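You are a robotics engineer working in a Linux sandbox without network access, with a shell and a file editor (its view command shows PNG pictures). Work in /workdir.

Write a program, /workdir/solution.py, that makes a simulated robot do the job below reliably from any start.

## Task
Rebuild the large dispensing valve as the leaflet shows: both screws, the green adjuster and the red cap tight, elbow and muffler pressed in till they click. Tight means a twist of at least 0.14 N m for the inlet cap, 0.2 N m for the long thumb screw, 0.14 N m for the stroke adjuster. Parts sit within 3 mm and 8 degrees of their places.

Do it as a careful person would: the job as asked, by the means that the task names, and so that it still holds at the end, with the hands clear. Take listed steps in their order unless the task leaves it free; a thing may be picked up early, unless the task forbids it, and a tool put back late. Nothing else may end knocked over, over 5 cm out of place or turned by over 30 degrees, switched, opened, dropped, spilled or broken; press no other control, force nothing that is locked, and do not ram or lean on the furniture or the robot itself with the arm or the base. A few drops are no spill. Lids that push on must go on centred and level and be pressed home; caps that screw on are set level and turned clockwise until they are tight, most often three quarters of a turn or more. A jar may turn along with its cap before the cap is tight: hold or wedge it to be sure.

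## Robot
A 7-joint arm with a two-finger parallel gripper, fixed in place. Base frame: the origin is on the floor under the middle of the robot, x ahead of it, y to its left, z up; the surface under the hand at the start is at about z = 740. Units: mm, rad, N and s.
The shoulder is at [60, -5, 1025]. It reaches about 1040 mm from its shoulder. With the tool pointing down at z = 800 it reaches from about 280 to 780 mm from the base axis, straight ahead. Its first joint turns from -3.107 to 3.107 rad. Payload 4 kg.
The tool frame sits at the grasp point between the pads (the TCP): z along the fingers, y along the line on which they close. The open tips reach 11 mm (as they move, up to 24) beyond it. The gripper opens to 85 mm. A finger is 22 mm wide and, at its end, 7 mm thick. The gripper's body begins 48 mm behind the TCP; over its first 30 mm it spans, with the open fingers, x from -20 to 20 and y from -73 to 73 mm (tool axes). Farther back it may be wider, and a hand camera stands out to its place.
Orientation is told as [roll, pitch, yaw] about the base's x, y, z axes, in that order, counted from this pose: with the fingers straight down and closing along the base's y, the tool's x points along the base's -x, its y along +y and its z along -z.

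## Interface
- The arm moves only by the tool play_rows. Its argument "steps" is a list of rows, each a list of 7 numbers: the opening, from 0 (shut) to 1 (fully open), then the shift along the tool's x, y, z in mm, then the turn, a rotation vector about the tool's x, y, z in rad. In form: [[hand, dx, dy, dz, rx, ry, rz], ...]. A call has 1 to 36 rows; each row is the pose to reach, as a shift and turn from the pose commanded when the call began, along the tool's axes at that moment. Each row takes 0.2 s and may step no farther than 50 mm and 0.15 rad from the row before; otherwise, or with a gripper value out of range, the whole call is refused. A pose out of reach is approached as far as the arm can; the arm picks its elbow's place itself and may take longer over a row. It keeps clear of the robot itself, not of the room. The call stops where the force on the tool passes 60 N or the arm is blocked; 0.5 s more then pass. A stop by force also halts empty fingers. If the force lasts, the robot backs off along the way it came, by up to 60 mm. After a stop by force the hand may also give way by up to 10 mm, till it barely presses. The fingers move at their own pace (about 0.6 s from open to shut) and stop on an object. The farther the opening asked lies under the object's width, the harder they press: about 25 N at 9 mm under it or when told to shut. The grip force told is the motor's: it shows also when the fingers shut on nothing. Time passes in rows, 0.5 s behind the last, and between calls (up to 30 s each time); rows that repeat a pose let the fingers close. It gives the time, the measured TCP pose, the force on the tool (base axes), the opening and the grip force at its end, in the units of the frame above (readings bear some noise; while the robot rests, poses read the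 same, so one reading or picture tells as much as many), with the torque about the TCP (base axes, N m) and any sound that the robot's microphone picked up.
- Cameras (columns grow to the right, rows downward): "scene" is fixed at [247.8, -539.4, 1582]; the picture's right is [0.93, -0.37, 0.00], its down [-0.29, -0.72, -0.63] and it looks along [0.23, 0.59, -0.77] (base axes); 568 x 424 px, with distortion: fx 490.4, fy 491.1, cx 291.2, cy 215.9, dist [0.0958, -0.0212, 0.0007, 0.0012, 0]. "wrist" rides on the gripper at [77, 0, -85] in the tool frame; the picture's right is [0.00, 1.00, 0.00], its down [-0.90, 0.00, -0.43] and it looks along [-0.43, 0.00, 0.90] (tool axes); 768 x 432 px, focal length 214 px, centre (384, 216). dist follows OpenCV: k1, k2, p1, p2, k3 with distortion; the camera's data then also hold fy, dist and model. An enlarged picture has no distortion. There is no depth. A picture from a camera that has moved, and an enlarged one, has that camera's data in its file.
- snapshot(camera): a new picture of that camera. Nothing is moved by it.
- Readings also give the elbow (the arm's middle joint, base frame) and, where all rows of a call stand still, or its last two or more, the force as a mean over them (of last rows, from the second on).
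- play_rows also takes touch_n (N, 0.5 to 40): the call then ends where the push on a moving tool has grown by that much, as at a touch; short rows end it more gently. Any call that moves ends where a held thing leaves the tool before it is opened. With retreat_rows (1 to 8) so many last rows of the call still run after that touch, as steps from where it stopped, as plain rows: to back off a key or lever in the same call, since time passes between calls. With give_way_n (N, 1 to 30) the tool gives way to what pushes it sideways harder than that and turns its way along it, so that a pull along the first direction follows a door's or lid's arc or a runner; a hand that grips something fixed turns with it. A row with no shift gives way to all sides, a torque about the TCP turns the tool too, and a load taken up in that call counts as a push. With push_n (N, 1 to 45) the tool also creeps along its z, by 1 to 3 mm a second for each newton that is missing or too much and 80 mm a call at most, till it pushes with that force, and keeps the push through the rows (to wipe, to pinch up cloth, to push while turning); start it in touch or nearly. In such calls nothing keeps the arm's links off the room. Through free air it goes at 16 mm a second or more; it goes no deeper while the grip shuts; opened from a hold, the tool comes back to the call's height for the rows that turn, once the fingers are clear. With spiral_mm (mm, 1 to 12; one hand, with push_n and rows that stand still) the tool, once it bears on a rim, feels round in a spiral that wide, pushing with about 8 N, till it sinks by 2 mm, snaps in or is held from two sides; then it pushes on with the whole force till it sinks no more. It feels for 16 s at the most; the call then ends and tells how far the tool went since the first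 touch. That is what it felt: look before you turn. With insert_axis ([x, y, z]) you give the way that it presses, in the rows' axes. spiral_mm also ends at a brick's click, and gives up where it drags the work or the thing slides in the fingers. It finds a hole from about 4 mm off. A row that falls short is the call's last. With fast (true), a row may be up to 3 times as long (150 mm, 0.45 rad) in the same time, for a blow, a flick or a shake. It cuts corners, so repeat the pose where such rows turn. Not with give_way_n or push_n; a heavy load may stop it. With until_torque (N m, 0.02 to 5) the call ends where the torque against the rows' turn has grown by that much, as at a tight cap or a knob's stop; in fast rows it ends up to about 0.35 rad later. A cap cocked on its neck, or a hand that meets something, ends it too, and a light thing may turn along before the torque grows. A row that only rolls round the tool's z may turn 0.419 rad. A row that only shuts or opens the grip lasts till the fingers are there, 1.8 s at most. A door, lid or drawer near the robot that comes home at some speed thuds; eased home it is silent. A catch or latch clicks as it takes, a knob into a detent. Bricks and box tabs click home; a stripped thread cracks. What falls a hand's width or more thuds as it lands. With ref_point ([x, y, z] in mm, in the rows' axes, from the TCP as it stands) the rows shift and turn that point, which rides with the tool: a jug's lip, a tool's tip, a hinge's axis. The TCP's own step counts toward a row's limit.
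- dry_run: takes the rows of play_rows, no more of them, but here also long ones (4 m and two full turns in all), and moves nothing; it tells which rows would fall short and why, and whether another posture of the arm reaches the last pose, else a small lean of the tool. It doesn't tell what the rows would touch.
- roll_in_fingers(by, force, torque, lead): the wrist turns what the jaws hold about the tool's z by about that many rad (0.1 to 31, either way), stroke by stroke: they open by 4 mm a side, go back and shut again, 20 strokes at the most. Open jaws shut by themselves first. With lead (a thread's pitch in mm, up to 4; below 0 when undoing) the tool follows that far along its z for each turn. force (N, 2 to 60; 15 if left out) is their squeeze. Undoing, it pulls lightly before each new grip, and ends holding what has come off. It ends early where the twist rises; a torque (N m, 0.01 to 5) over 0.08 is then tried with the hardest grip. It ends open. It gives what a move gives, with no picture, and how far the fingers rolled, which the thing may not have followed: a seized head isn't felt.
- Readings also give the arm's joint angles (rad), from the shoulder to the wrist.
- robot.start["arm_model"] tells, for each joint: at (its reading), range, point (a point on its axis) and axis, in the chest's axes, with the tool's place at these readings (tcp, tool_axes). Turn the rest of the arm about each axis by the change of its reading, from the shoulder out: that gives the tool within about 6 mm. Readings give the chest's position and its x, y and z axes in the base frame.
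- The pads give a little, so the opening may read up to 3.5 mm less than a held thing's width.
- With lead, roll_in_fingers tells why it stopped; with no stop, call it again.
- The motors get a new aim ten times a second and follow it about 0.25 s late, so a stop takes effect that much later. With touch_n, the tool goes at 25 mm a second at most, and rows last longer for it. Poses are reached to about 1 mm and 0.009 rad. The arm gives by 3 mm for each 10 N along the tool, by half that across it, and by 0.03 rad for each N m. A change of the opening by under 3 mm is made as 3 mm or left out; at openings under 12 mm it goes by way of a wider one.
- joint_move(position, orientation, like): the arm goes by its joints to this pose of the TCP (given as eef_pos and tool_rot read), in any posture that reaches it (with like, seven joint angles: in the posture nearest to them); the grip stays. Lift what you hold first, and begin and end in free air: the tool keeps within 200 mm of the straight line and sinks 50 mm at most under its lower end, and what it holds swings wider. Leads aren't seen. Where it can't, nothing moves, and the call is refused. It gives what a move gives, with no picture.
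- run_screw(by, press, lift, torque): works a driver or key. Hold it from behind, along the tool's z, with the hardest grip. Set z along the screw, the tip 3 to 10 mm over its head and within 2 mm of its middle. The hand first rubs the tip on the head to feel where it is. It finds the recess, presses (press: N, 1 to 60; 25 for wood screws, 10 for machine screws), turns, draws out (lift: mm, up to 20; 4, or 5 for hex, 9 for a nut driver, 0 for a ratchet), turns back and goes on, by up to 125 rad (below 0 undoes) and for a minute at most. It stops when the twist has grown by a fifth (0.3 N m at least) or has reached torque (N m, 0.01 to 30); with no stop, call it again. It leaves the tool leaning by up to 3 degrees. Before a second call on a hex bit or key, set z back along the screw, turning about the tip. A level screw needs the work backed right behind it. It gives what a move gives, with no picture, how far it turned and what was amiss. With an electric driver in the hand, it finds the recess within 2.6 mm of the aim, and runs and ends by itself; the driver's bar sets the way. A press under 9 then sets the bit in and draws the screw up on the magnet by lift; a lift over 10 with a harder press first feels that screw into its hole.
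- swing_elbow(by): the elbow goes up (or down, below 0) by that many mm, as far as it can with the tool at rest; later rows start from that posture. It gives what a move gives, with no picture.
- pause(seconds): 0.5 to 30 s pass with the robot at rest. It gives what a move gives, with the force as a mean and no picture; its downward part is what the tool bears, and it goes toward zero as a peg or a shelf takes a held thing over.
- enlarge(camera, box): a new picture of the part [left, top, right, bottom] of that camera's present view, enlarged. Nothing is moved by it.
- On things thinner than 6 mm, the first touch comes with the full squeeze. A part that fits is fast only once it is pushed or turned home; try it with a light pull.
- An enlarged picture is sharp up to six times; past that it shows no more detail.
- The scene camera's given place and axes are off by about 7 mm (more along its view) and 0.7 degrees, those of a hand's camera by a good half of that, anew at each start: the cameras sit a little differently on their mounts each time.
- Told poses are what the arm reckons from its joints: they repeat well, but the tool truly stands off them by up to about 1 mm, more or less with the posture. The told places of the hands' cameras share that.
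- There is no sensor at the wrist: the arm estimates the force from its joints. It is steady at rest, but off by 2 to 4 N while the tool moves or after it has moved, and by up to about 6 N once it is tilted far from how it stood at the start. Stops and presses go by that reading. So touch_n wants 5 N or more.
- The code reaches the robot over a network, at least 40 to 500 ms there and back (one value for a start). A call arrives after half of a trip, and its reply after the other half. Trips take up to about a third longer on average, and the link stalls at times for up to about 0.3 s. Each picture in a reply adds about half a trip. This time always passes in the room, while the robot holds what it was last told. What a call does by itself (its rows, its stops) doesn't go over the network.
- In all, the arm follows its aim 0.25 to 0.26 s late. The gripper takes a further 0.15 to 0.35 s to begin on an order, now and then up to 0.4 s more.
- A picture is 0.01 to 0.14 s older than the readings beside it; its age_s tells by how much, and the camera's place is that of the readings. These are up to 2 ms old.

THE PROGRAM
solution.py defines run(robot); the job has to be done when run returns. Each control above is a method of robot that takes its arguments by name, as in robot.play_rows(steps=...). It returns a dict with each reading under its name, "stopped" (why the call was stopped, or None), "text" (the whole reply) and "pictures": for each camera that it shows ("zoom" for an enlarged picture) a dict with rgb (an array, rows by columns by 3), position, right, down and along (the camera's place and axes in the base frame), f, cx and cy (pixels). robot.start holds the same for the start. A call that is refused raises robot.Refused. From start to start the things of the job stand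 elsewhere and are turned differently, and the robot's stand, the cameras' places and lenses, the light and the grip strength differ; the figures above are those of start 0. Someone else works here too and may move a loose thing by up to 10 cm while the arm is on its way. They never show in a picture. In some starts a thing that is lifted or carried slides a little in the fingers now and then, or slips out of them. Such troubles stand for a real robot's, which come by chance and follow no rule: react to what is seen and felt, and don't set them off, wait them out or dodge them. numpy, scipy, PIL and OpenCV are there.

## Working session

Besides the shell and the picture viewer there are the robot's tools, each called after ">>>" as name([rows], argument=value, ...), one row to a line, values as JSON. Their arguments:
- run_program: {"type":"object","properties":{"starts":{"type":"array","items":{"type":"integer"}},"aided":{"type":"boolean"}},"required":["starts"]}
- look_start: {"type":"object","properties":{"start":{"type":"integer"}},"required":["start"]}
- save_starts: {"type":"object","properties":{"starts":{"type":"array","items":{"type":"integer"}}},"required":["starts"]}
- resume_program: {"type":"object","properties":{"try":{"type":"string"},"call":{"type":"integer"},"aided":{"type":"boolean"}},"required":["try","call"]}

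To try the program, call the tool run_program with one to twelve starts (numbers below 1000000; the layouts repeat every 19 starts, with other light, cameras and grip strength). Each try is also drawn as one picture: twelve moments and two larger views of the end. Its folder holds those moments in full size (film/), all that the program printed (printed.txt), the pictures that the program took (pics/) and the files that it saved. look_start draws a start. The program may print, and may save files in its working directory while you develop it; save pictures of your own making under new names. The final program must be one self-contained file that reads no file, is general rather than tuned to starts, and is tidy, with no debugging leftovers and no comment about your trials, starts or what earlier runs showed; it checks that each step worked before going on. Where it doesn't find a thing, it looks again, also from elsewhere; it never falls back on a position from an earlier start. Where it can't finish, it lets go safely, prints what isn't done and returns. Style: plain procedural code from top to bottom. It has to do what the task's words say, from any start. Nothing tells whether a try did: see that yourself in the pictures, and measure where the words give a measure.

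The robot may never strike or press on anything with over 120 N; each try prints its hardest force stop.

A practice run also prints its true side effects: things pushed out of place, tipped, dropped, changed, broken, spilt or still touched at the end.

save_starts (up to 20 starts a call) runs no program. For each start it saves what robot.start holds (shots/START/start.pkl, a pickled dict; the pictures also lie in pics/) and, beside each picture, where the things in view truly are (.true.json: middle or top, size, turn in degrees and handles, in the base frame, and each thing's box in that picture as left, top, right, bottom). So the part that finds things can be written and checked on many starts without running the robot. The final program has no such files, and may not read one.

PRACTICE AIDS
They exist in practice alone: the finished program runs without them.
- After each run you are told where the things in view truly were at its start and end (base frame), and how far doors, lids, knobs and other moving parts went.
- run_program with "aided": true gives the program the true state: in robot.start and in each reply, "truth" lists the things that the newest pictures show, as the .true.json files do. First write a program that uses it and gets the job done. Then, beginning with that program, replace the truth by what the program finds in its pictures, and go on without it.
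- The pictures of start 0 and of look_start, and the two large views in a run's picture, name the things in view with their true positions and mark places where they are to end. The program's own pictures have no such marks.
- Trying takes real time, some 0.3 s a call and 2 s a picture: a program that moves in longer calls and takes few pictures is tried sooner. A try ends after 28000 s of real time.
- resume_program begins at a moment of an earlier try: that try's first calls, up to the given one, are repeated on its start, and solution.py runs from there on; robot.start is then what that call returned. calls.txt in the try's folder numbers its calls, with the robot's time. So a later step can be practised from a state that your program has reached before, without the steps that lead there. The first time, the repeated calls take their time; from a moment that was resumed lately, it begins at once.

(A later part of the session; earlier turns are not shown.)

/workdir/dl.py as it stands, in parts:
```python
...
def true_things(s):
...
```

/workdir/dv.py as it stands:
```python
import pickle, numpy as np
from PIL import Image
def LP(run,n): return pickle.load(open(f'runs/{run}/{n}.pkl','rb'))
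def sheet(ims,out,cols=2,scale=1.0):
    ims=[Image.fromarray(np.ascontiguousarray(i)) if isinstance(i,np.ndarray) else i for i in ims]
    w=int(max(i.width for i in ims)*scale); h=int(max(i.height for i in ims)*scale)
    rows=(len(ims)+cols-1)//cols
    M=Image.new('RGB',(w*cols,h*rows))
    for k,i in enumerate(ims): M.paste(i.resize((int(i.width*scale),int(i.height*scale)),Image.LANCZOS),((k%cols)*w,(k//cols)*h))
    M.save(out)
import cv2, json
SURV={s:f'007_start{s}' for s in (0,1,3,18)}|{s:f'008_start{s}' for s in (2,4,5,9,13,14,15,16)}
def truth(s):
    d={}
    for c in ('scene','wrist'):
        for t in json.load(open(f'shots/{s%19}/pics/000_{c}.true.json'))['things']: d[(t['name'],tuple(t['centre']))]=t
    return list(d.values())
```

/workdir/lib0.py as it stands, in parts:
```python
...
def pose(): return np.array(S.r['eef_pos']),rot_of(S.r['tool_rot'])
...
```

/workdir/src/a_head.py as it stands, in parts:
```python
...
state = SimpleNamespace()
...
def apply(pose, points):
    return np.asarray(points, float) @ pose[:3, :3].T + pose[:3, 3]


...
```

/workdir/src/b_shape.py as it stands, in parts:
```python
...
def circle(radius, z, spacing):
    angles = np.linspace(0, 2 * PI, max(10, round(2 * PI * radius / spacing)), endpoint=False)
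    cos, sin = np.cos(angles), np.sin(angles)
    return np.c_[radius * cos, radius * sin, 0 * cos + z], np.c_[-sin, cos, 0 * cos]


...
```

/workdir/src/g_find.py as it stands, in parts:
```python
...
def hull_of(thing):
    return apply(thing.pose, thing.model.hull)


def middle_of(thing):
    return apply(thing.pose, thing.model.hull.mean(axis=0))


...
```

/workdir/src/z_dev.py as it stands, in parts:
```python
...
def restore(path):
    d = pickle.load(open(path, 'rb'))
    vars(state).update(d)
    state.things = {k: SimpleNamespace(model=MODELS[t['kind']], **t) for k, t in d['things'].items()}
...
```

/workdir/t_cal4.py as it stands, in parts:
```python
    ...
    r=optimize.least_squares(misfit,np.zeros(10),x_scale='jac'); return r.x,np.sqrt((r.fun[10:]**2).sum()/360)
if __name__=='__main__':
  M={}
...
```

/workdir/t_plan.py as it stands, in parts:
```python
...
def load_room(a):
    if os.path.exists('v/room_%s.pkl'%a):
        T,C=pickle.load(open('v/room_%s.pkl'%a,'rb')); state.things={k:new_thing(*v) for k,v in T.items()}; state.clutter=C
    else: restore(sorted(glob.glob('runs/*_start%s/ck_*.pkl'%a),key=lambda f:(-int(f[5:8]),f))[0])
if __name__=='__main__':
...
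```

>>> run_program(starts=[46,47,48,49,34,37,42])

```text
start 46: the program ran to its end; ended at 115 s after 52 calls; force stops 0; side effects: none; picture: runs/024_start46/film.png
truly, at the start (base frame, mm): carbide seat middle [328.0, -18.0, 749.0], turned 13.0 degrees; lantern ring middle [430.0, 167.0, 747.0], turned 98.0 degrees; stem packing middle [330.0, -60.0, 746.0], turned 178.0 degrees; isolator plate middle [649.0, 72.0, 746.0], turned 141.0 degrees; air cylinder middle [494.0, -375.0, 767.0], turned -47.0 degrees; buffer ring middle [321.0, 196.0, 746.0], turned -161.0 degrees; closing spring middle [489.0, 159.0, 753.0], turned 121.0 degrees; spring cup middle [542.0, 220.0, 745.0], turned 71.0 degrees; cylinder cover middle [455.0, -230.0, 755.0], turned -99.0 degrees; inlet strainer middle [569.0, 315.0, 754.0], turned 159.0 degrees; needle piston middle [511.0, -114.0, 754.0], turned 90.0 degrees; inlet cap middle [399.0, 83.0, 755.0], turned 75.0 degrees; long thumb screw middle [618.0, -188.0, 803.0], turned -90.0 degrees; long thumb screw middle [618.0, -312.0, 803.0], turned -90.0 degrees; stroke adjuster middle [453.0, 272.0, 751.0], turned 84.0 degrees; air elbow middle [556.0, 98.0, 746.0], turned -97.0 degrees
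truly, at the end (base frame, mm): carbide seat middle [328.0, -18.0, 749.0], turned 13.0 degrees; lantern ring middle [430.0, 167.0, 747.0], turned 98.0 degrees; stem packing middle [330.0, -60.0, 746.0], turned 178.0 degrees; isolator plate middle [649.0, 72.0, 746.0], turned 141.0 degrees; air cylinder middle [494.0, -375.0, 767.0], turned -47.0 degrees; buffer ring middle [321.0, 196.0, 746.0], turned -161.0 degrees; closing spring middle [489.0, 159.0, 753.0], turned 121.0 degrees; spring cup middle [542.0, 220.0, 745.0], turned 71.0 degrees; cylinder cover middle [455.0, -230.0, 755.0], turned -99.0 degrees; inlet strainer middle [569.0, 315.0, 754.0], turned 159.0 degrees; needle piston middle [511.0, -114.0, 754.0], turned 90.0 degrees; inlet cap middle [399.0, 83.0, 755.0], turned 75.0 degrees; long thumb screw middle [618.0, -188.0, 803.0], turned -90.0 degrees; long thumb screw middle [618.0, -312.0, 803.0], turned -90.0 degrees; stroke adjuster middle [453.0, 272.0, 751.0], turned 84.0 degrees; air elbow middle [556.0, 98.0, 746.0], turned -97.0 degrees
[ 103] stock {} missing []
done 0

start 47: the program ran to its end; ended at 115 s after 52 calls; force stops 0; side effects: none; picture: runs/024_start47/film.png
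truly, at the start (base frame, mm): carbide seat middle [738.0, -35.0, 749.0], turned 67.0 degrees; lantern ring middle [470.0, -23.0, 747.0], turned 88.0 degrees; stem packing middle [543.0, 150.0, 746.0], turned -172.0 degrees; isolator plate middle [440.0, -376.0, 746.0], turned 143.0 degrees; air cylinder middle [575.0, -407.0, 767.0], turned -63.0 degrees; buffer ring middle [708.0, 34.0, 746.0], turned 53.0 degrees; closing spring middle [759.0, 29.0, 753.0], turned -174.0 degrees; spring cup middle [443.0, 246.0, 745.0], turned -60.0 degrees; cylinder cover middle [592.0, -172.0, 755.0], turned 154.0 degrees; inlet strainer middle [606.0, 190.0, 754.0], turned -6.0 degrees; needle piston middle [469.0, -225.0, 754.0], turned -5.0 degrees; inlet cap middle [596.0, 136.0, 755.0], turned -130.0 degrees; long thumb screw middle [718.0, -238.0, 803.0], turned -90.0 degrees; long thumb screw middle [718.0, -362.0, 803.0], turned -90.0 degrees; stroke adjuster middle [472.0, 309.0, 751.0], turned -170.0 degrees; air elbow middle [773.0, 110.0, 746.0], turned -100.0 degrees
truly, at the end (base frame, mm): carbide seat middle [738.0, -35.0, 749.0], turned 67.0 degrees; lantern ring middle [470.0, -23.0, 747.0], turned 88.0 degrees; stem packing middle [543.0, 150.0, 746.0], turned -172.0 degrees; isolator plate middle [440.0, -376.0, 746.0], turned 143.0 degrees; air cylinder middle [575.0, -407.0, 767.0], turned -63.0 degrees; buffer ring middle [708.0, 34.0, 746.0], turned 53.0 degrees; closing spring middle [759.0, 29.0, 753.0], turned -174.0 degrees; spring cup middle [443.0, 246.0, 745.0], turned -60.0 degrees; cylinder cover middle [592.0, -172.0, 755.0], turned 154.0 degrees; inlet strainer middle [606.0, 190.0, 754.0], turned -6.0 degrees; needle piston middle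 [469.0, -225.0, 754.0], turned -5.0 degrees; inlet cap middle [596.0, 136.0, 755.0], turned -130.0 degrees; long thumb screw middle [718.0, -238.0, 803.0], turned -90.0 degrees; long thumb screw middle [718.0, -362.0, 803.0], turned -90.0 degrees; stroke adjuster middle [472.0, 309.0, 751.0], turned -170.0 degrees; air elbow middle [773.0, 110.0, 746.0], turned -100.0 degrees
[ 104] stock {} missing []
done 0

start 48: the program ran to its end; ended at 136 s after 52 calls; force stops 0; side effects: none; picture: runs/024_start48/film.png
truly, at the start (base frame, mm): carbide seat middle [404.0, -22.0, 749.0], turned -5.0 degrees; lantern ring middle [716.0, 382.0, 747.0], turned -124.0 degrees; stem packing middle [464.0, 281.0, 746.0], turned 58.0 degrees; isolator plate middle [408.0, 66.0, 746.0], turned -136.0 degrees; air cylinder middle [353.0, -152.0, 767.0], turned -145.0 degrees; buffer ring middle [308.0, 10.0, 746.0], turned -57.0 degrees; closing spring middle [510.0, 181.0, 753.0], turned -94.0 degrees; spring cup middle [361.0, 283.0, 745.0], turned -156.0 degrees; cylinder cover middle [492.0, -247.0, 755.0], turned -123.0 degrees; inlet strainer middle [654.0, 51.0, 754.0], turned -45.0 degrees; needle piston middle [455.0, -87.0, 754.0], turned 3.0 degrees; inlet cap middle [481.0, 337.0, 755.0], turned 170.0 degrees; long thumb screw middle [618.0, -138.0, 803.0], turned -90.0 degrees; long thumb screw middle [618.0, -262.0, 803.0], turned -90.0 degrees; stroke adjuster middle [653.0, 108.0, 751.0], turned -143.0 degrees; air elbow middle [554.0, 356.0, 746.0], turned -133.0 degrees
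truly, at the end (base frame, mm): carbide seat middle [404.0, -22.0, 749.0], turned -5.0 degrees; lantern ring middle [716.0, 382.0, 747.0], turned -124.0 degrees; stem packing middle [464.0, 281.0, 746.0], turned 58.0 degrees; isolator plate middle [408.0, 66.0, 746.0], turned -136.0 degrees; air cylinder middle [353.0, -152.0, 767.0], turned -145.0 degrees; buffer ring middle [308.0, 10.0, 746.0], turned -57.0 degrees; closing spring middle [510.0, 181.0, 753.0], turned -94.0 degrees; spring cup middle [361.0, 283.0, 745.0], turned -156.0 degrees; cylinder cover middle [492.0, -247.0, 755.0], turned -123.0 degrees; inlet strainer middle [654.0, 51.0, 754.0], turned -45.0 degrees; needle piston middle [455.0, -87.0, 754.0], turned 3.0 degrees; inlet cap middle [481.0, 337.0, 755.0], turned 170.0 degrees; long thumb screw middle [618.0, -138.0, 803.0], turned -90.0 degrees; long thumb screw middle [618.0, -262.0, 803.0], turned -90.0 degrees; stroke adjuster middle [653.0, 108.0, 751.0], turned -143.0 degrees; air elbow middle [554.0, 356.0, 746.0], turned -133.0 degrees
[ 126] stock {'strainer': 0.25} missing []
done 0

start 49: the program ran to its end; ended at 111 s after 52 calls; force stops 0; side effects: none; picture: runs/024_start49/film.png
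truly, at the start (base frame, mm): carbide seat middle [370.0, 82.0, 749.0], turned 80.0 degrees; lantern ring middle [323.0, 16.0, 747.0], turned -11.0 degrees; stem packing middle [491.0, 318.0, 746.0], turned -16.0 degrees; isolator plate middle [347.0, -132.0, 746.0], turned -122.0 degrees; air cylinder middle [629.0, -22.0, 767.0], turned -34.0 degrees; buffer ring middle [350.0, 289.0, 746.0], turned 171.0 degrees; closing spring middle [720.0, 289.0, 753.0], turned -133.0 degrees; spring cup middle [537.0, 395.0, 745.0], turned -5.0 degrees; cylinder cover middle [514.0, -123.0, 755.0], turned 85.0 degrees; inlet strainer middle [571.0, -112.0, 754.0], turned 23.0 degrees; needle piston middle [400.0, -264.0, 754.0], turned -142.0 degrees; inlet cap middle [416.0, 31.0, 755.0], turned -105.0 degrees; long thumb screw middle [618.0, -138.0, 803.0], turned -90.0 degrees; long thumb screw middle [618.0, -262.0, 803.0], turned -90.0 degrees; stroke adjuster middle [565.0, 270.0, 751.0], turned -160.0 degrees; air elbow middle [674.0, 158.0, 746.0], turned -62.0 degrees
truly, at the end (base frame, mm): carbide seat middle [370.0, 82.0, 749.0], turned 80.0 degrees; lantern ring middle [323.0, 16.0, 747.0], turned -11.0 degrees; stem packing middle [491.0, 318.0, 746.0], turned -16.0 degrees; isolator plate middle [347.0, -132.0, 746.0], turned -122.0 degrees; air cylinder middle [629.0, -22.0, 767.0], turned -34.0 degrees; buffer ring middle [350.0, 289.0, 746.0], turned 171.0 degrees; closing spring middle [720.0, 289.0, 753.0], turned -133.0 degrees; spring cup middle [537.0, 395.0, 745.0], turned -5.0 degrees; cylinder cover middle [514.0, -123.0, 755.0], turned 85.0 degrees; inlet strainer middle [571.0, -112.0, 754.0], turned 23.0 degrees; needle piston middle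 [400.0, -264.0, 754.0], turned -142.0 degrees; inlet cap middle [416.0, 31.0, 755.0], turned -105.0 degrees; long thumb screw middle [618.0, -138.0, 803.0], turned -90.0 degrees; long thumb screw middle [618.0, -262.0, 803.0], turned -90.0 degrees; stroke adjuster middle [565.0, 270.0, 751.0], turned -160.0 degrees; air elbow middle [674.0, 158.0, 746.0], turned -62.0 degrees
[ 102] stock {'piston': 0.27} missing []
done 0

start 34: the program ran to its end; ended at 123 s after 52 calls; force stops 0; side effects: none; picture: runs/024_start34/film.png
truly, at the start (base frame, mm): carbide seat middle [663.0, 398.0, 749.0], turned -104.0 degrees; lantern ring middle [626.0, 258.0, 747.0], turned 109.0 degrees; stem packing middle [834.0, 400.0, 746.0], turned 177.0 degrees; isolator plate middle [874.0, -148.0, 746.0], turned 100.0 degrees; air cylinder middle [444.0, 113.0, 767.0], turned 48.0 degrees; buffer ring middle [725.0, 163.0, 746.0], turned -44.0 degrees; closing spring middle [497.0, 359.0, 753.0], turned 102.0 degrees; spring cup middle [455.0, 396.0, 745.0], turned 83.0 degrees; cylinder cover middle [587.0, -134.0, 755.0], turned -76.0 degrees; inlet strainer middle [667.0, 242.0, 754.0], turned -69.0 degrees; needle piston middle [711.0, 115.0, 755.0], turned 42.0 degrees; inlet cap middle [529.0, 234.0, 755.0], turned -171.0 degrees; long thumb screw middle [718.0, -88.0, 803.0], turned -90.0 degrees; long thumb screw middle [718.0, -212.0, 803.0], turned -90.0 degrees; stroke adjuster middle [407.0, 257.0, 751.0], turned -121.0 degrees; air elbow middle [561.0, 13.0, 749.0], turned 145.0 degrees
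truly, at the end (base frame, mm): carbide seat middle [663.0, 398.0, 749.0], turned -104.0 degrees; lantern ring middle [626.0, 258.0, 747.0], turned 109.0 degrees; stem packing middle [834.0, 400.0, 746.0], turned 177.0 degrees; isolator plate middle [874.0, -148.0, 746.0], turned 100.0 degrees; air cylinder middle [444.0, 113.0, 767.0], turned 48.0 degrees; buffer ring middle [725.0, 163.0, 746.0], turned -44.0 degrees; closing spring middle [497.0, 359.0, 753.0], turned 102.0 degrees; spring cup middle [455.0, 396.0, 745.0], turned 83.0 degrees; cylinder cover middle [587.0, -134.0, 755.0], turned -76.0 degrees; inlet strainer middle [667.0, 242.0, 754.0], turned -69.0 degrees; needle piston middle [711.0, 115.0, 755.0], turned 42.0 degrees; inlet cap middle [529.0, 234.0, 755.0], turned -171.0 degrees; long thumb screw middle [718.0, -88.0, 803.0], turned -90.0 degrees; long thumb screw middle [718.0, -212.0, 803.0], turned -90.0 degrees; stroke adjuster middle [407.0, 257.0, 751.0], turned -121.0 degrees; air elbow middle [561.0, 13.0, 749.0], turned 145.0 degrees
[ 114] stock {'cup': 0.21} missing []
done 0

start 37: the program ran to its end; ended at 118 s after 52 calls; force stops 0; side effects: none; picture: runs/024_start37/film.png
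truly, at the start (base frame, mm): carbide seat middle [576.0, 172.0, 749.0], turned 172.0 degrees; lantern ring middle [528.0, -56.0, 747.0], turned -120.0 degrees; stem packing middle [552.0, 264.0, 746.0], turned 172.0 degrees; isolator plate middle [544.0, -172.0, 746.0], turned 102.0 degrees; air cylinder middle [559.0, -432.0, 767.0], turned -166.0 degrees; buffer ring middle [592.0, 129.0, 746.0], turned -124.0 degrees; closing spring middle [735.0, 57.0, 753.0], turned -66.0 degrees; spring cup middle [530.0, 54.0, 745.0], turned -41.0 degrees; cylinder cover middle [730.0, -113.0, 755.0], turned -123.0 degrees; inlet strainer middle [538.0, -14.0, 754.0], turned 167.0 degrees; needle piston middle [446.0, -182.0, 754.0], turned 169.0 degrees; inlet cap middle [428.0, -48.0, 755.0], turned -48.0 degrees; long thumb screw middle [718.0, -238.0, 803.0], turned -90.0 degrees; long thumb screw middle [718.0, -362.0, 803.0], turned -90.0 degrees; stroke adjuster middle [630.0, 113.0, 751.0], turned -23.0 degrees; air elbow middle [498.0, 202.0, 746.0], turned 148.0 degrees
truly, at the end (base frame, mm): carbide seat middle [576.0, 172.0, 749.0], turned 172.0 degrees; lantern ring middle [528.0, -56.0, 747.0], turned -120.0 degrees; stem packing middle [552.0, 264.0, 746.0], turned 172.0 degrees; isolator plate middle [544.0, -172.0, 746.0], turned 102.0 degrees; air cylinder middle [559.0, -432.0, 767.0], turned -166.0 degrees; buffer ring middle [592.0, 129.0, 746.0], turned -124.0 degrees; closing spring middle [735.0, 57.0, 753.0], turned -66.0 degrees; spring cup middle [530.0, 54.0, 745.0], turned -41.0 degrees; cylinder cover middle [730.0, -113.0, 755.0], turned -123.0 degrees; inlet strainer middle [538.0, -14.0, 754.0], turned 167.0 degrees; needle piston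 middle [446.0, -182.0, 754.0], turned 169.0 degrees; inlet cap middle [428.0, -48.0, 755.0], turned -48.0 degrees; long thumb screw middle [718.0, -238.0, 803.0], turned -90.0 degrees; long thumb screw middle [718.0, -362.0, 803.0], turned -90.0 degrees; stroke adjuster middle [630.0, 113.0, 751.0], turned -23.0 degrees; air elbow middle [498.0, 202.0, 746.0], turned 148.0 degrees
[ 108] stock {} missing []
done 0

start 42: the program ran to its end; ended at 129 s after 52 calls; force stops 0; side effects: none; picture: runs/024_start42/film.png
truly, at the start (base frame, mm): carbide seat middle [466.0, 156.0, 749.0], turned 54.0 degrees; lantern ring middle [566.0, 286.0, 747.0], turned 129.0 degrees; stem packing middle [834.0, 378.0, 746.0], turned -114.0 degrees; isolator plate middle [451.0, -90.0, 746.0], turned -32.0 degrees; air cylinder middle [592.0, -207.0, 767.0], turned 170.0 degrees; buffer ring middle [681.0, 73.0, 746.0], turned 148.0 degrees; closing spring middle [540.0, 415.0, 753.0], turned -140.0 degrees; spring cup middle [632.0, 419.0, 745.0], turned 94.0 degrees; cylinder cover middle [566.0, -45.0, 755.0], turned -91.0 degrees; inlet strainer middle [612.0, 337.0, 754.0], turned 19.0 degrees; needle piston middle [475.0, 62.0, 754.0], turned 71.0 degrees; inlet cap middle [666.0, 16.0, 755.0], turned -117.0 degrees; long thumb screw middle [718.0, -38.0, 803.0], turned -90.0 degrees; long thumb screw middle [718.0, -162.0, 803.0], turned -90.0 degrees; stroke adjuster middle [489.0, 313.0, 751.0], turned 131.0 degrees; air elbow middle [719.0, 224.0, 746.0], turned 31.0 degrees
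truly, at the end (base frame, mm): carbide seat middle [466.0, 156.0, 749.0], turned 54.0 degrees; lantern ring middle [566.0, 286.0, 747.0], turned 129.0 degrees; stem packing middle [834.0, 378.0, 746.0], turned -114.0 degrees; isolator plate middle [451.0, -90.0, 746.0], turned -32.0 degrees; air cylinder middle [592.0, -207.0, 767.0], turned 170.0 degrees; buffer ring middle [681.0, 73.0, 746.0], turned 148.0 degrees; closing spring middle [540.0, 415.0, 753.0], turned -140.0 degrees; spring cup middle [632.0, 419.0, 745.0], turned 94.0 degrees; cylinder cover middle [566.0, -45.0, 755.0], turned -91.0 degrees; inlet strainer middle [612.0, 337.0, 754.0], turned 19.0 degrees; needle piston middle [475.0, 62.0, 754.0], turned 71.0 degrees; inlet cap middle [666.0, 16.0, 755.0], turned -117.0 degrees; long thumb screw middle [718.0, -38.0, 803.0], turned -90.0 degrees; long thumb screw middle [718.0, -162.0, 803.0], turned -90.0 degrees; stroke adjuster middle [489.0, 313.0, 751.0], turned 131.0 degrees; air elbow middle [719.0, 224.0, 746.0], turned 31.0 degrees
[ 119] stock {'tall rack': 0.29, 'piston': 0.29} missing []
done 0
```

```bash
cd /workdir; grep -h "unwound\|REFUSED\|travel" runs/024_*/log.txt | cut -c1-200; for s in 46 48 34; do head -3 runs/024_start$s/calls.txt; done
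```

```text
[   8] unwound [0.02, 0.06, 0.03, 1.62, -0.0, 1.46, 0.01] <[399.7, 0.2, 1099.7] [3.1416, 0.0025, 0.0]> None
[   8] unwound [-0.02, 0.06, -0.01, 1.62, -0.0, 1.46, 0.0] <[399.8, 0.1, 1099.6] [-3.1396, 0.0025, -0.0031]> None
[   8] unwound [-0.01, 0.06, -0.0, 1.62, -0.0, 1.46, 0.0] <[399.9, -0.2, 1100.4] [-3.1396, -0.0006, -0.0031]> None
[   7] unwound [0.02, 0.06, 0.03, 1.62, -0.0, 1.46, 0.01] <[399.6, -0.3, 1099.8] [-3.1396, -0.0025, 0.0]> None
[   8] unwound [-0.15, 0.07, -0.16, 1.61, 0.01, 1.46, -0.01] <[400.0, -0.1, 1099.7] [3.1416, 0.0006, -0.0031]> None
[   8] unwound [0.02, 0.07, 0.02, 1.62, 0.0, 1.46, 0.0] <[400.2, 0.1, 1100.0] [3.1396, 0.0006, 0.0]> None
[   7] unwound [0.02, 0.06, 0.03, 1.62, -0.0, 1.46, 0.01] <[400.2, -0.1, 1099.9] [-3.1386, -0.0056, -0.0016]> None
1 7.3 s joint_move
2 10.1 s play_rows
3 10.1 s enlarge
1 8.0 s joint_move
2 11.2 s play_rows
3 11.6 s enlarge
1 8.0 s joint_move
2 11.1 s play_rows
3 11.3 s enlarge
```

>>> run_program(starts=[50,51,52,54,55,57])

```text
start 50: the program ran to its end; ended at 125 s after 52 calls; force stops 0; side effects: none; picture: runs/025_start50/film.png
truly, at the start (base frame, mm): carbide seat middle [513.0, 146.0, 749.0], turned -102.0 degrees; lantern ring middle [460.0, 75.0, 747.0], turned -25.0 degrees; stem packing middle [617.0, 71.0, 746.0], turned -124.0 degrees; isolator plate middle [404.0, -62.0, 746.0], turned 40.0 degrees; air cylinder middle [411.0, -381.0, 767.0], turned -136.0 degrees; buffer ring middle [630.0, -161.0, 746.0], turned -6.0 degrees; closing spring middle [664.0, -15.0, 753.0], turned 89.0 degrees; spring cup middle [412.0, 188.0, 745.0], turned -173.0 degrees; cylinder cover middle [555.0, -321.0, 755.0], turned 51.0 degrees; inlet strainer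 middle [599.0, 136.0, 754.0], turned -19.0 degrees; needle piston middle [472.0, -203.0, 754.0], turned -61.0 degrees; inlet cap middle [503.0, 234.0, 755.0], turned 178.0 degrees; long thumb screw middle [668.0, -238.0, 803.0], turned -90.0 degrees; long thumb screw middle [668.0, -362.0, 803.0], turned -90.0 degrees; stroke adjuster middle [615.0, 323.0, 751.0], turned 61.0 degrees; air elbow middle [453.0, 245.0, 746.0], turned -34.0 degrees
truly, at the end (base frame, mm): carbide seat middle [513.0, 146.0, 749.0], turned -102.0 degrees; lantern ring middle [460.0, 75.0, 747.0], turned -25.0 degrees; stem packing middle [617.0, 71.0, 746.0], turned -124.0 degrees; isolator plate middle [404.0, -62.0, 746.0], turned 40.0 degrees; air cylinder middle [411.0, -381.0, 767.0], turned -136.0 degrees; buffer ring middle [630.0, -161.0, 746.0], turned -6.0 degrees; closing spring middle [664.0, -15.0, 753.0], turned 89.0 degrees; spring cup middle [412.0, 188.0, 745.0], turned -173.0 degrees; cylinder cover middle [555.0, -321.0, 755.0], turned 51.0 degrees; inlet strainer middle [599.0, 136.0, 754.0], turned -19.0 degrees; needle piston middle [472.0, -203.0, 754.0], turned -61.0 degrees; inlet cap middle [503.0, 234.0, 755.0], turned 178.0 degrees; long thumb screw middle [668.0, -238.0, 803.0], turned -90.0 degrees; long thumb screw middle [668.0, -362.0, 803.0], turned -90.0 degrees; stroke adjuster middle [615.0, 323.0, 751.0], turned 61.0 degrees; air elbow middle [453.0, 245.0, 746.0], turned -34.0 degrees
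[ 114] stock {'piston': 0.29, 'adjuster': 0.19, 'first screw': 0.29} missing []
done 0

start 51: the program ran to its end; ended at 126 s after 52 calls; force stops 0; side effects: none; picture: runs/025_start51/film.png
truly, at the start (base frame, mm): carbide seat middle [669.0, 324.0, 749.0], turned -86.0 degrees; lantern ring middle [517.0, 267.0, 747.0], turned -56.0 degrees; stem packing middle [497.0, 96.0, 746.0], turned 3.0 degrees; isolator plate middle [463.0, -93.0, 746.0], turned 104.0 degrees; air cylinder middle [723.0, 68.0, 767.0], turned 2.0 degrees; buffer ring middle [622.0, 330.0, 746.0], turned -174.0 degrees; closing spring middle [455.0, 153.0, 753.0], turned 164.0 degrees; spring cup middle [649.0, 229.0, 745.0], turned -179.0 degrees; cylinder cover middle [584.0, -78.0, 755.0], turned -128.0 degrees; inlet strainer middle [472.0, 314.0, 754.0], turned -40.0 degrees; needle piston middle [437.0, -183.0, 754.0], turned 170.0 degrees; inlet cap middle [596.0, 282.0, 755.0], turned -83.0 degrees; long thumb screw middle [718.0, -88.0, 803.0], turned -90.0 degrees; long thumb screw middle [718.0, -212.0, 803.0], turned -90.0 degrees; stroke adjuster middle [699.0, 160.0, 751.0], turned -22.0 degrees; air elbow middle [776.0, 345.0, 746.0], turned 168.0 degrees
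truly, at the end (base frame, mm): carbide seat middle [669.0, 324.0, 749.0], turned -86.0 degrees; lantern ring middle [517.0, 267.0, 747.0], turned -56.0 degrees; stem packing middle [497.0, 96.0, 746.0], turned 3.0 degrees; isolator plate middle [463.0, -93.0, 746.0], turned 104.0 degrees; air cylinder middle [723.0, 68.0, 767.0], turned 2.0 degrees; buffer ring middle [622.0, 330.0, 746.0], turned -174.0 degrees; closing spring middle [455.0, 153.0, 753.0], turned 164.0 degrees; spring cup middle [649.0, 229.0, 745.0], turned -179.0 degrees; cylinder cover middle [584.0, -78.0, 755.0], turned -128.0 degrees; inlet strainer middle [472.0, 314.0, 754.0], turned -40.0 degrees; needle piston middle [437.0, -183.0, 754.0], turned 170.0 degrees; inlet cap middle [596.0, 282.0, 755.0], turned -83.0 degrees; long thumb screw middle [718.0, -88.0, 803.0], turned -90.0 degrees; long thumb screw middle [718.0, -212.0, 803.0], turned -90.0 degrees; stroke adjuster middle [699.0, 160.0, 751.0], turned -22.0 degrees; air elbow middle [776.0, 345.0, 746.0], turned 168.0 degrees
[ 116] stock {'valve': 0.26} missing []
done 0

start 52: the program ran to its end; ended at 124 s after 52 calls; force stops 0; side effects: none; picture: runs/025_start52/film.png
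truly, at the start (base frame, mm): carbide seat middle [378.0, 7.0, 749.0], turned 99.0 degrees; lantern ring middle [611.0, 230.0, 747.0], turned 160.0 degrees; stem packing middle [719.0, 130.0, 746.0], turned 138.0 degrees; isolator plate middle [557.0, -294.0, 746.0], turned -92.0 degrees; air cylinder middle [463.0, -321.0, 767.0], turned -139.0 degrees; buffer ring middle [716.0, 47.0, 746.0], turned -130.0 degrees; closing spring middle [415.0, 299.0, 753.0], turned -36.0 degrees; spring cup middle [532.0, 130.0, 745.0], turned -177.0 degrees; cylinder cover middle [446.0, -102.0, 755.0], turned 143.0 degrees; inlet strainer middle [578.0, -118.0, 754.0], turned 58.0 degrees; needle piston middle [636.0, -23.0, 754.0], turned 65.0 degrees; inlet cap middle [592.0, 159.0, 755.0], turned 10.0 degrees; long thumb screw middle [668.0, -188.0, 803.0], turned -90.0 degrees; long thumb screw middle [668.0, -312.0, 803.0], turned -90.0 degrees; stroke adjuster middle [707.0, 204.0, 751.0], turned 40.0 degrees; air elbow middle [484.0, 13.0, 746.0], turned -151.0 degrees
truly, at the end (base frame, mm): carbide seat middle [378.0, 7.0, 749.0], turned 99.0 degrees; lantern ring middle [611.0, 230.0, 747.0], turned 160.0 degrees; stem packing middle [719.0, 130.0, 746.0], turned 138.0 degrees; isolator plate middle [557.0, -294.0, 746.0], turned -92.0 degrees; air cylinder middle [463.0, -321.0, 767.0], turned -139.0 degrees; buffer ring middle [716.0, 47.0, 746.0], turned -130.0 degrees; closing spring middle [415.0, 299.0, 753.0], turned -36.0 degrees; spring cup middle [532.0, 130.0, 745.0], turned -177.0 degrees; cylinder cover middle [446.0, -102.0, 755.0], turned 143.0 degrees; inlet strainer middle [578.0, -118.0, 754.0], turned 58.0 degrees; needle piston middle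 [636.0, -23.0, 754.0], turned 65.0 degrees; inlet cap middle [592.0, 159.0, 755.0], turned 10.0 degrees; long thumb screw middle [668.0, -188.0, 803.0], turned -90.0 degrees; long thumb screw middle [668.0, -312.0, 803.0], turned -90.0 degrees; stroke adjuster middle [707.0, 204.0, 751.0], turned 40.0 degrees; air elbow middle [484.0, 13.0, 746.0], turned -151.0 degrees
[ 114] stock {} missing []
done 0

start 54: the program ran to its end; ended at 145 s after 52 calls; force stops 0; side effects: none; picture: runs/025_start54/film.png
truly, at the start (base frame, mm): carbide seat middle [470.0, 84.0, 749.0], turned -30.0 degrees; lantern ring middle [726.0, 150.0, 747.0], turned 84.0 degrees; stem packing middle [534.0, 209.0, 746.0], turned 58.0 degrees; isolator plate middle [533.0, -277.0, 746.0], turned -81.0 degrees; air cylinder middle [631.0, -246.0, 767.0], turned -106.0 degrees; buffer ring middle [576.0, 285.0, 746.0], turned -119.0 degrees; closing spring middle [640.0, 225.0, 753.0], turned -24.0 degrees; spring cup middle [446.0, 363.0, 745.0], turned 172.0 degrees; cylinder cover middle [492.0, -45.0, 755.0], turned -76.0 degrees; inlet strainer middle [525.0, 347.0, 754.0], turned -146.0 degrees; needle piston middle [626.0, -123.0, 754.0], turned 64.0 degrees; inlet cap middle [704.0, 17.0, 755.0], turned 41.0 degrees; long thumb screw middle [718.0, -138.0, 803.0], turned -90.0 degrees; long thumb screw middle [718.0, -262.0, 803.0], turned -90.0 degrees; stroke adjuster middle [770.0, 217.0, 751.0], turned 136.0 degrees; air elbow middle [739.0, 411.0, 746.0], turned -30.0 degrees
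truly, at the end (base frame, mm): carbide seat middle [470.0, 84.0, 749.0], turned -30.0 degrees; lantern ring middle [726.0, 150.0, 747.0], turned 84.0 degrees; stem packing middle [534.0, 209.0, 746.0], turned 58.0 degrees; isolator plate middle [533.0, -277.0, 746.0], turned -81.0 degrees; air cylinder middle [631.0, -246.0, 767.0], turned -106.0 degrees; buffer ring middle [576.0, 285.0, 746.0], turned -119.0 degrees; closing spring middle [640.0, 225.0, 753.0], turned -24.0 degrees; spring cup middle [446.0, 363.0, 745.0], turned 172.0 degrees; cylinder cover middle [492.0, -45.0, 755.0], turned -76.0 degrees; inlet strainer middle [525.0, 347.0, 754.0], turned -146.0 degrees; needle piston middle [626.0, -123.0, 754.0], turned 64.0 degrees; inlet cap middle [704.0, 17.0, 755.0], turned 41.0 degrees; long thumb screw middle [718.0, -138.0, 803.0], turned -90.0 degrees; long thumb screw middle [718.0, -262.0, 803.0], turned -90.0 degrees; stroke adjuster middle [770.0, 217.0, 751.0], turned 136.0 degrees; air elbow middle [739.0, 411.0, 746.0], turned -30.0 degrees
[ 133] stock {'strainer': 0.28} missing []
done 0

start 55: the program ran to its end; ended at 118 s after 52 calls; force stops 0; side effects: none; picture: runs/025_start55/film.png
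truly, at the start (base frame, mm): carbide seat middle [411.0, 178.0, 749.0], turned -120.0 degrees; lantern ring middle [534.0, 340.0, 747.0], turned 95.0 degrees; stem packing middle [482.0, 373.0, 746.0], turned 7.0 degrees; isolator plate middle [621.0, 84.0, 746.0], turned -72.0 degrees; air cylinder middle [356.0, -72.0, 767.0], turned 86.0 degrees; buffer ring middle [332.0, 204.0, 746.0], turned 30.0 degrees; closing spring middle [314.0, 414.0, 753.0], turned 4.0 degrees; spring cup middle [312.0, 361.0, 745.0], turned -82.0 degrees; cylinder cover middle [449.0, -152.0, 755.0], turned -115.0 degrees; inlet strainer middle [439.0, 90.0, 754.0], turned -86.0 degrees; needle piston middle [452.0, 5.0, 754.0], turned -62.0 degrees; inlet cap middle [629.0, 210.0, 755.0], turned 14.0 degrees; long thumb screw middle [618.0, -38.0, 803.0], turned -90.0 degrees; long thumb screw middle [618.0, -162.0, 803.0], turned -90.0 degrees; stroke adjuster middle [399.0, 333.0, 751.0], turned -139.0 degrees; air elbow middle [683.0, 371.0, 746.0], turned -15.0 degrees
truly, at the end (base frame, mm): carbide seat middle [411.0, 178.0, 749.0], turned -120.0 degrees; lantern ring middle [534.0, 340.0, 747.0], turned 95.0 degrees; stem packing middle [482.0, 373.0, 746.0], turned 7.0 degrees; isolator plate middle [621.0, 84.0, 746.0], turned -72.0 degrees; air cylinder middle [356.0, -72.0, 767.0], turned 86.0 degrees; buffer ring middle [332.0, 204.0, 746.0], turned 30.0 degrees; closing spring middle [314.0, 414.0, 753.0], turned 4.0 degrees; spring cup middle [312.0, 361.0, 745.0], turned -82.0 degrees; cylinder cover middle [449.0, -152.0, 755.0], turned -115.0 degrees; inlet strainer middle [439.0, 90.0, 754.0], turned -86.0 degrees; needle piston middle [452.0, 5.0, 754.0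], turned -62.0 degrees; inlet cap middle [629.0, 210.0, 755.0], turned 14.0 degrees; long thumb screw middle [618.0, -38.0, 803.0], turned -90.0 degrees; long thumb screw middle [618.0, -162.0, 803.0], turned -90.0 degrees; stroke adjuster middle [399.0, 333.0, 751.0], turned -139.0 degrees; air elbow middle [683.0, 371.0, 746.0], turned -15.0 degrees
[ 109] stock {} missing []
done 0

start 57: the program ran to its end; ended at 124 s after 52 calls; force stops 0; side effects: none; picture: runs/025_start57/film.png
truly, at the start (base frame, mm): carbide seat middle [512.0, 265.0, 749.0], turned -171.0 degrees; lantern ring middle [531.0, -117.0, 747.0], turned -157.0 degrees; stem packing middle [322.0, 54.0, 746.0], turned 122.0 degrees; isolator plate middle [641.0, -68.0, 746.0], turned -3.0 degrees; air cylinder middle [353.0, -213.0, 767.0], turned 40.0 degrees; buffer ring middle [447.0, 218.0, 746.0], turned 150.0 degrees; closing spring middle [662.0, 16.0, 753.0], turned -165.0 degrees; spring cup middle [409.0, 49.0, 745.0], turned -129.0 degrees; cylinder cover middle [476.0, -241.0, 755.0], turned 113.0 degrees; inlet strainer middle [412.0, -65.0, 754.0], turned 67.0 degrees; needle piston middle [348.0, -96.0, 754.0], turned -165.0 degrees; inlet cap middle [674.0, 77.0, 755.0], turned 119.0 degrees; long thumb screw middle [618.0, -188.0, 803.0], turned -90.0 degrees; long thumb screw middle [618.0, -312.0, 803.0], turned -90.0 degrees; stroke adjuster middle [350.0, 227.0, 751.0], turned -41.0 degrees; air elbow middle [414.0, 110.0, 746.0], turned 109.0 degrees
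truly, at the end (base frame, mm): carbide seat middle [512.0, 265.0, 749.0], turned -171.0 degrees; lantern ring middle [531.0, -117.0, 747.0], turned -157.0 degrees; stem packing middle [322.0, 54.0, 746.0], turned 122.0 degrees; isolator plate middle [641.0, -68.0, 746.0], turned -3.0 degrees; air cylinder middle [353.0, -213.0, 767.0], turned 40.0 degrees; buffer ring middle [447.0, 218.0, 746.0], turned 150.0 degrees; closing spring middle [662.0, 16.0, 753.0], turned -165.0 degrees; spring cup middle [409.0, 49.0, 745.0], turned -129.0 degrees; cylinder cover middle [476.0, -241.0, 755.0], turned 113.0 degrees; inlet strainer middle [412.0, -65.0, 754.0], turned 67.0 degrees; needle piston middle [348.0, -96.0, 754.0], turned -165.0 degrees; inlet cap middle [674.0, 77.0, 755.0], turned 119.0 degrees; long thumb screw middle [618.0, -188.0, 803.0], turned -90.0 degrees; long thumb screw middle [618.0, -312.0, 803.0], turned -90.0 degrees; stroke adjuster middle [350.0, 227.0, 751.0], turned -41.0 degrees; air elbow middle [414.0, 110.0, 746.0], turned 109.0 degrees
[ 113] stock {'piston': 0.24} missing []
done 0
```

```bash
cd /workdir; cat > t_rooms.py <<'EOF'
from dl import *
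RUNS={}
for r in sorted(glob.glob('runs/02[345]_start*')): RUNS[int(r.split('start')[1])%19]=r
def load_room(L):
    restore(sorted(glob.glob(RUNS[L]+'/ck_*.pkl'))[0]); state.failed=[]; state.held=None
def draw(L,k=0.62):
    im=np.full((int(800*k),int(1100*k),3),235,np.uint8)
    P=lambda p:np.c_[(550-p[:,1])*k,(1000-p[:,0])*k].astype(int)
    for u,v in P(state.table_top): cv2.circle(im,(u,v),1,(215,215,190),-1)
    c=state.clutter[np.argsort(state.clutter[:,2])]
    for (u,v),z in zip(P(c),c[:,2]): cv2.circle(im,(u,v),1,(int(min(255,(z-740)*4)),120,int(max(0,255-(z-740)*4))),-1)
    for n,t in state.things.items():
        for u,v in P(hull_of(t)[::3]): cv2.circle(im,(u,v),0,(40,40,40),-1)
        u,v=P(middle_of(t)[None])[0]; cv2.putText(im,n[:4],(u+5,v-8),0,.35,(200,0,0),1,cv2.LINE_AA)
    cv2.putText(im,'L%d'%L,(5,20),0,.7,(0,0,0),2); return im
if __name__=='__main__':
    ims={}
    for L in range(19):
        load_room(L); T=true_things(L); bad=[]
        for n,t in state.things.items():
            if t.kind in T:
                h=hull_of(t); mid=apply(t.pose,(t.model.hull.min(0)+t.model.hull.max(0))/2)
                d=min(np.linalg.norm(mid-x['centre']) for x in T[t.kind])
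                if d>4: bad.append((n,round(d,1)))
        print(L,RUNS[L][5:],state.things['valve'].pose[:2,3].round(),'muffler',middle_of(state.things['muffler']).round(),bad,len(state.clutter))
        ims[L]=draw(L)
    sheet([ims[L] for L in (1,2,3,4,5,6)],'v/a.png',2,1); sheet([ims[L] for L in (9,13,14,15,16,18)],'v/b.png',2,1)
EOF
python3 t_rooms.py
```

```text
0 025_start57 [519. -20.] muffler [673. 208. 749.] [] 7538
1 023_start39 [518. 130.] muffler [587. 371. 749.] [] 8206
2 023_start40 [518. -20.] muffler [372. -29. 749.] [] 6282
3 023_start41 [468. -20.] muffler [515. 248. 749.] [] 8228
4 024_start42 [619. 130.] muffler [669. 369. 749.] [] 8706
5 023_start43 [518. -21.] muffler [440.  76. 749.] [] 6743
6 023_start44 [468.  80.] muffler [460. 419. 749.] [] 8409
7 023_start45 [518. -20.] muffler [678. 155. 749.] [] 7219
8 024_start46 [518. -20.] muffler [372. 339. 749.] [] 7261
9 024_start47 [618. -70.] muffler [519. -11. 749.] [] 5563
10 024_start48 [517.  30.] muffler [354. 203. 749.] [] 7915
11 024_start49 [518.  31.] muffler [466. 268. 749.] [] 7805
12 025_start50 [568. -69.] muffler [565. 208. 749.] [] 6183
13 025_start51 [618.  80.] muffler [417. 340. 749.] [] 6857
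14 025_start52 [568. -20.] muffler [656.  51. 749.] [] 7031
15 024_start34 [618.  79.] muffler [645. 312. 749.] [] 9107
16 025_start54 [617.  30.] muffler [891. 374. 749.] [] 7531
17 025_start55 [518. 130.] muffler [565. 418. 749.] [] 9163
18 024_start37 [618. -70.] muffler [848. 235. 749.] [] 5846
```

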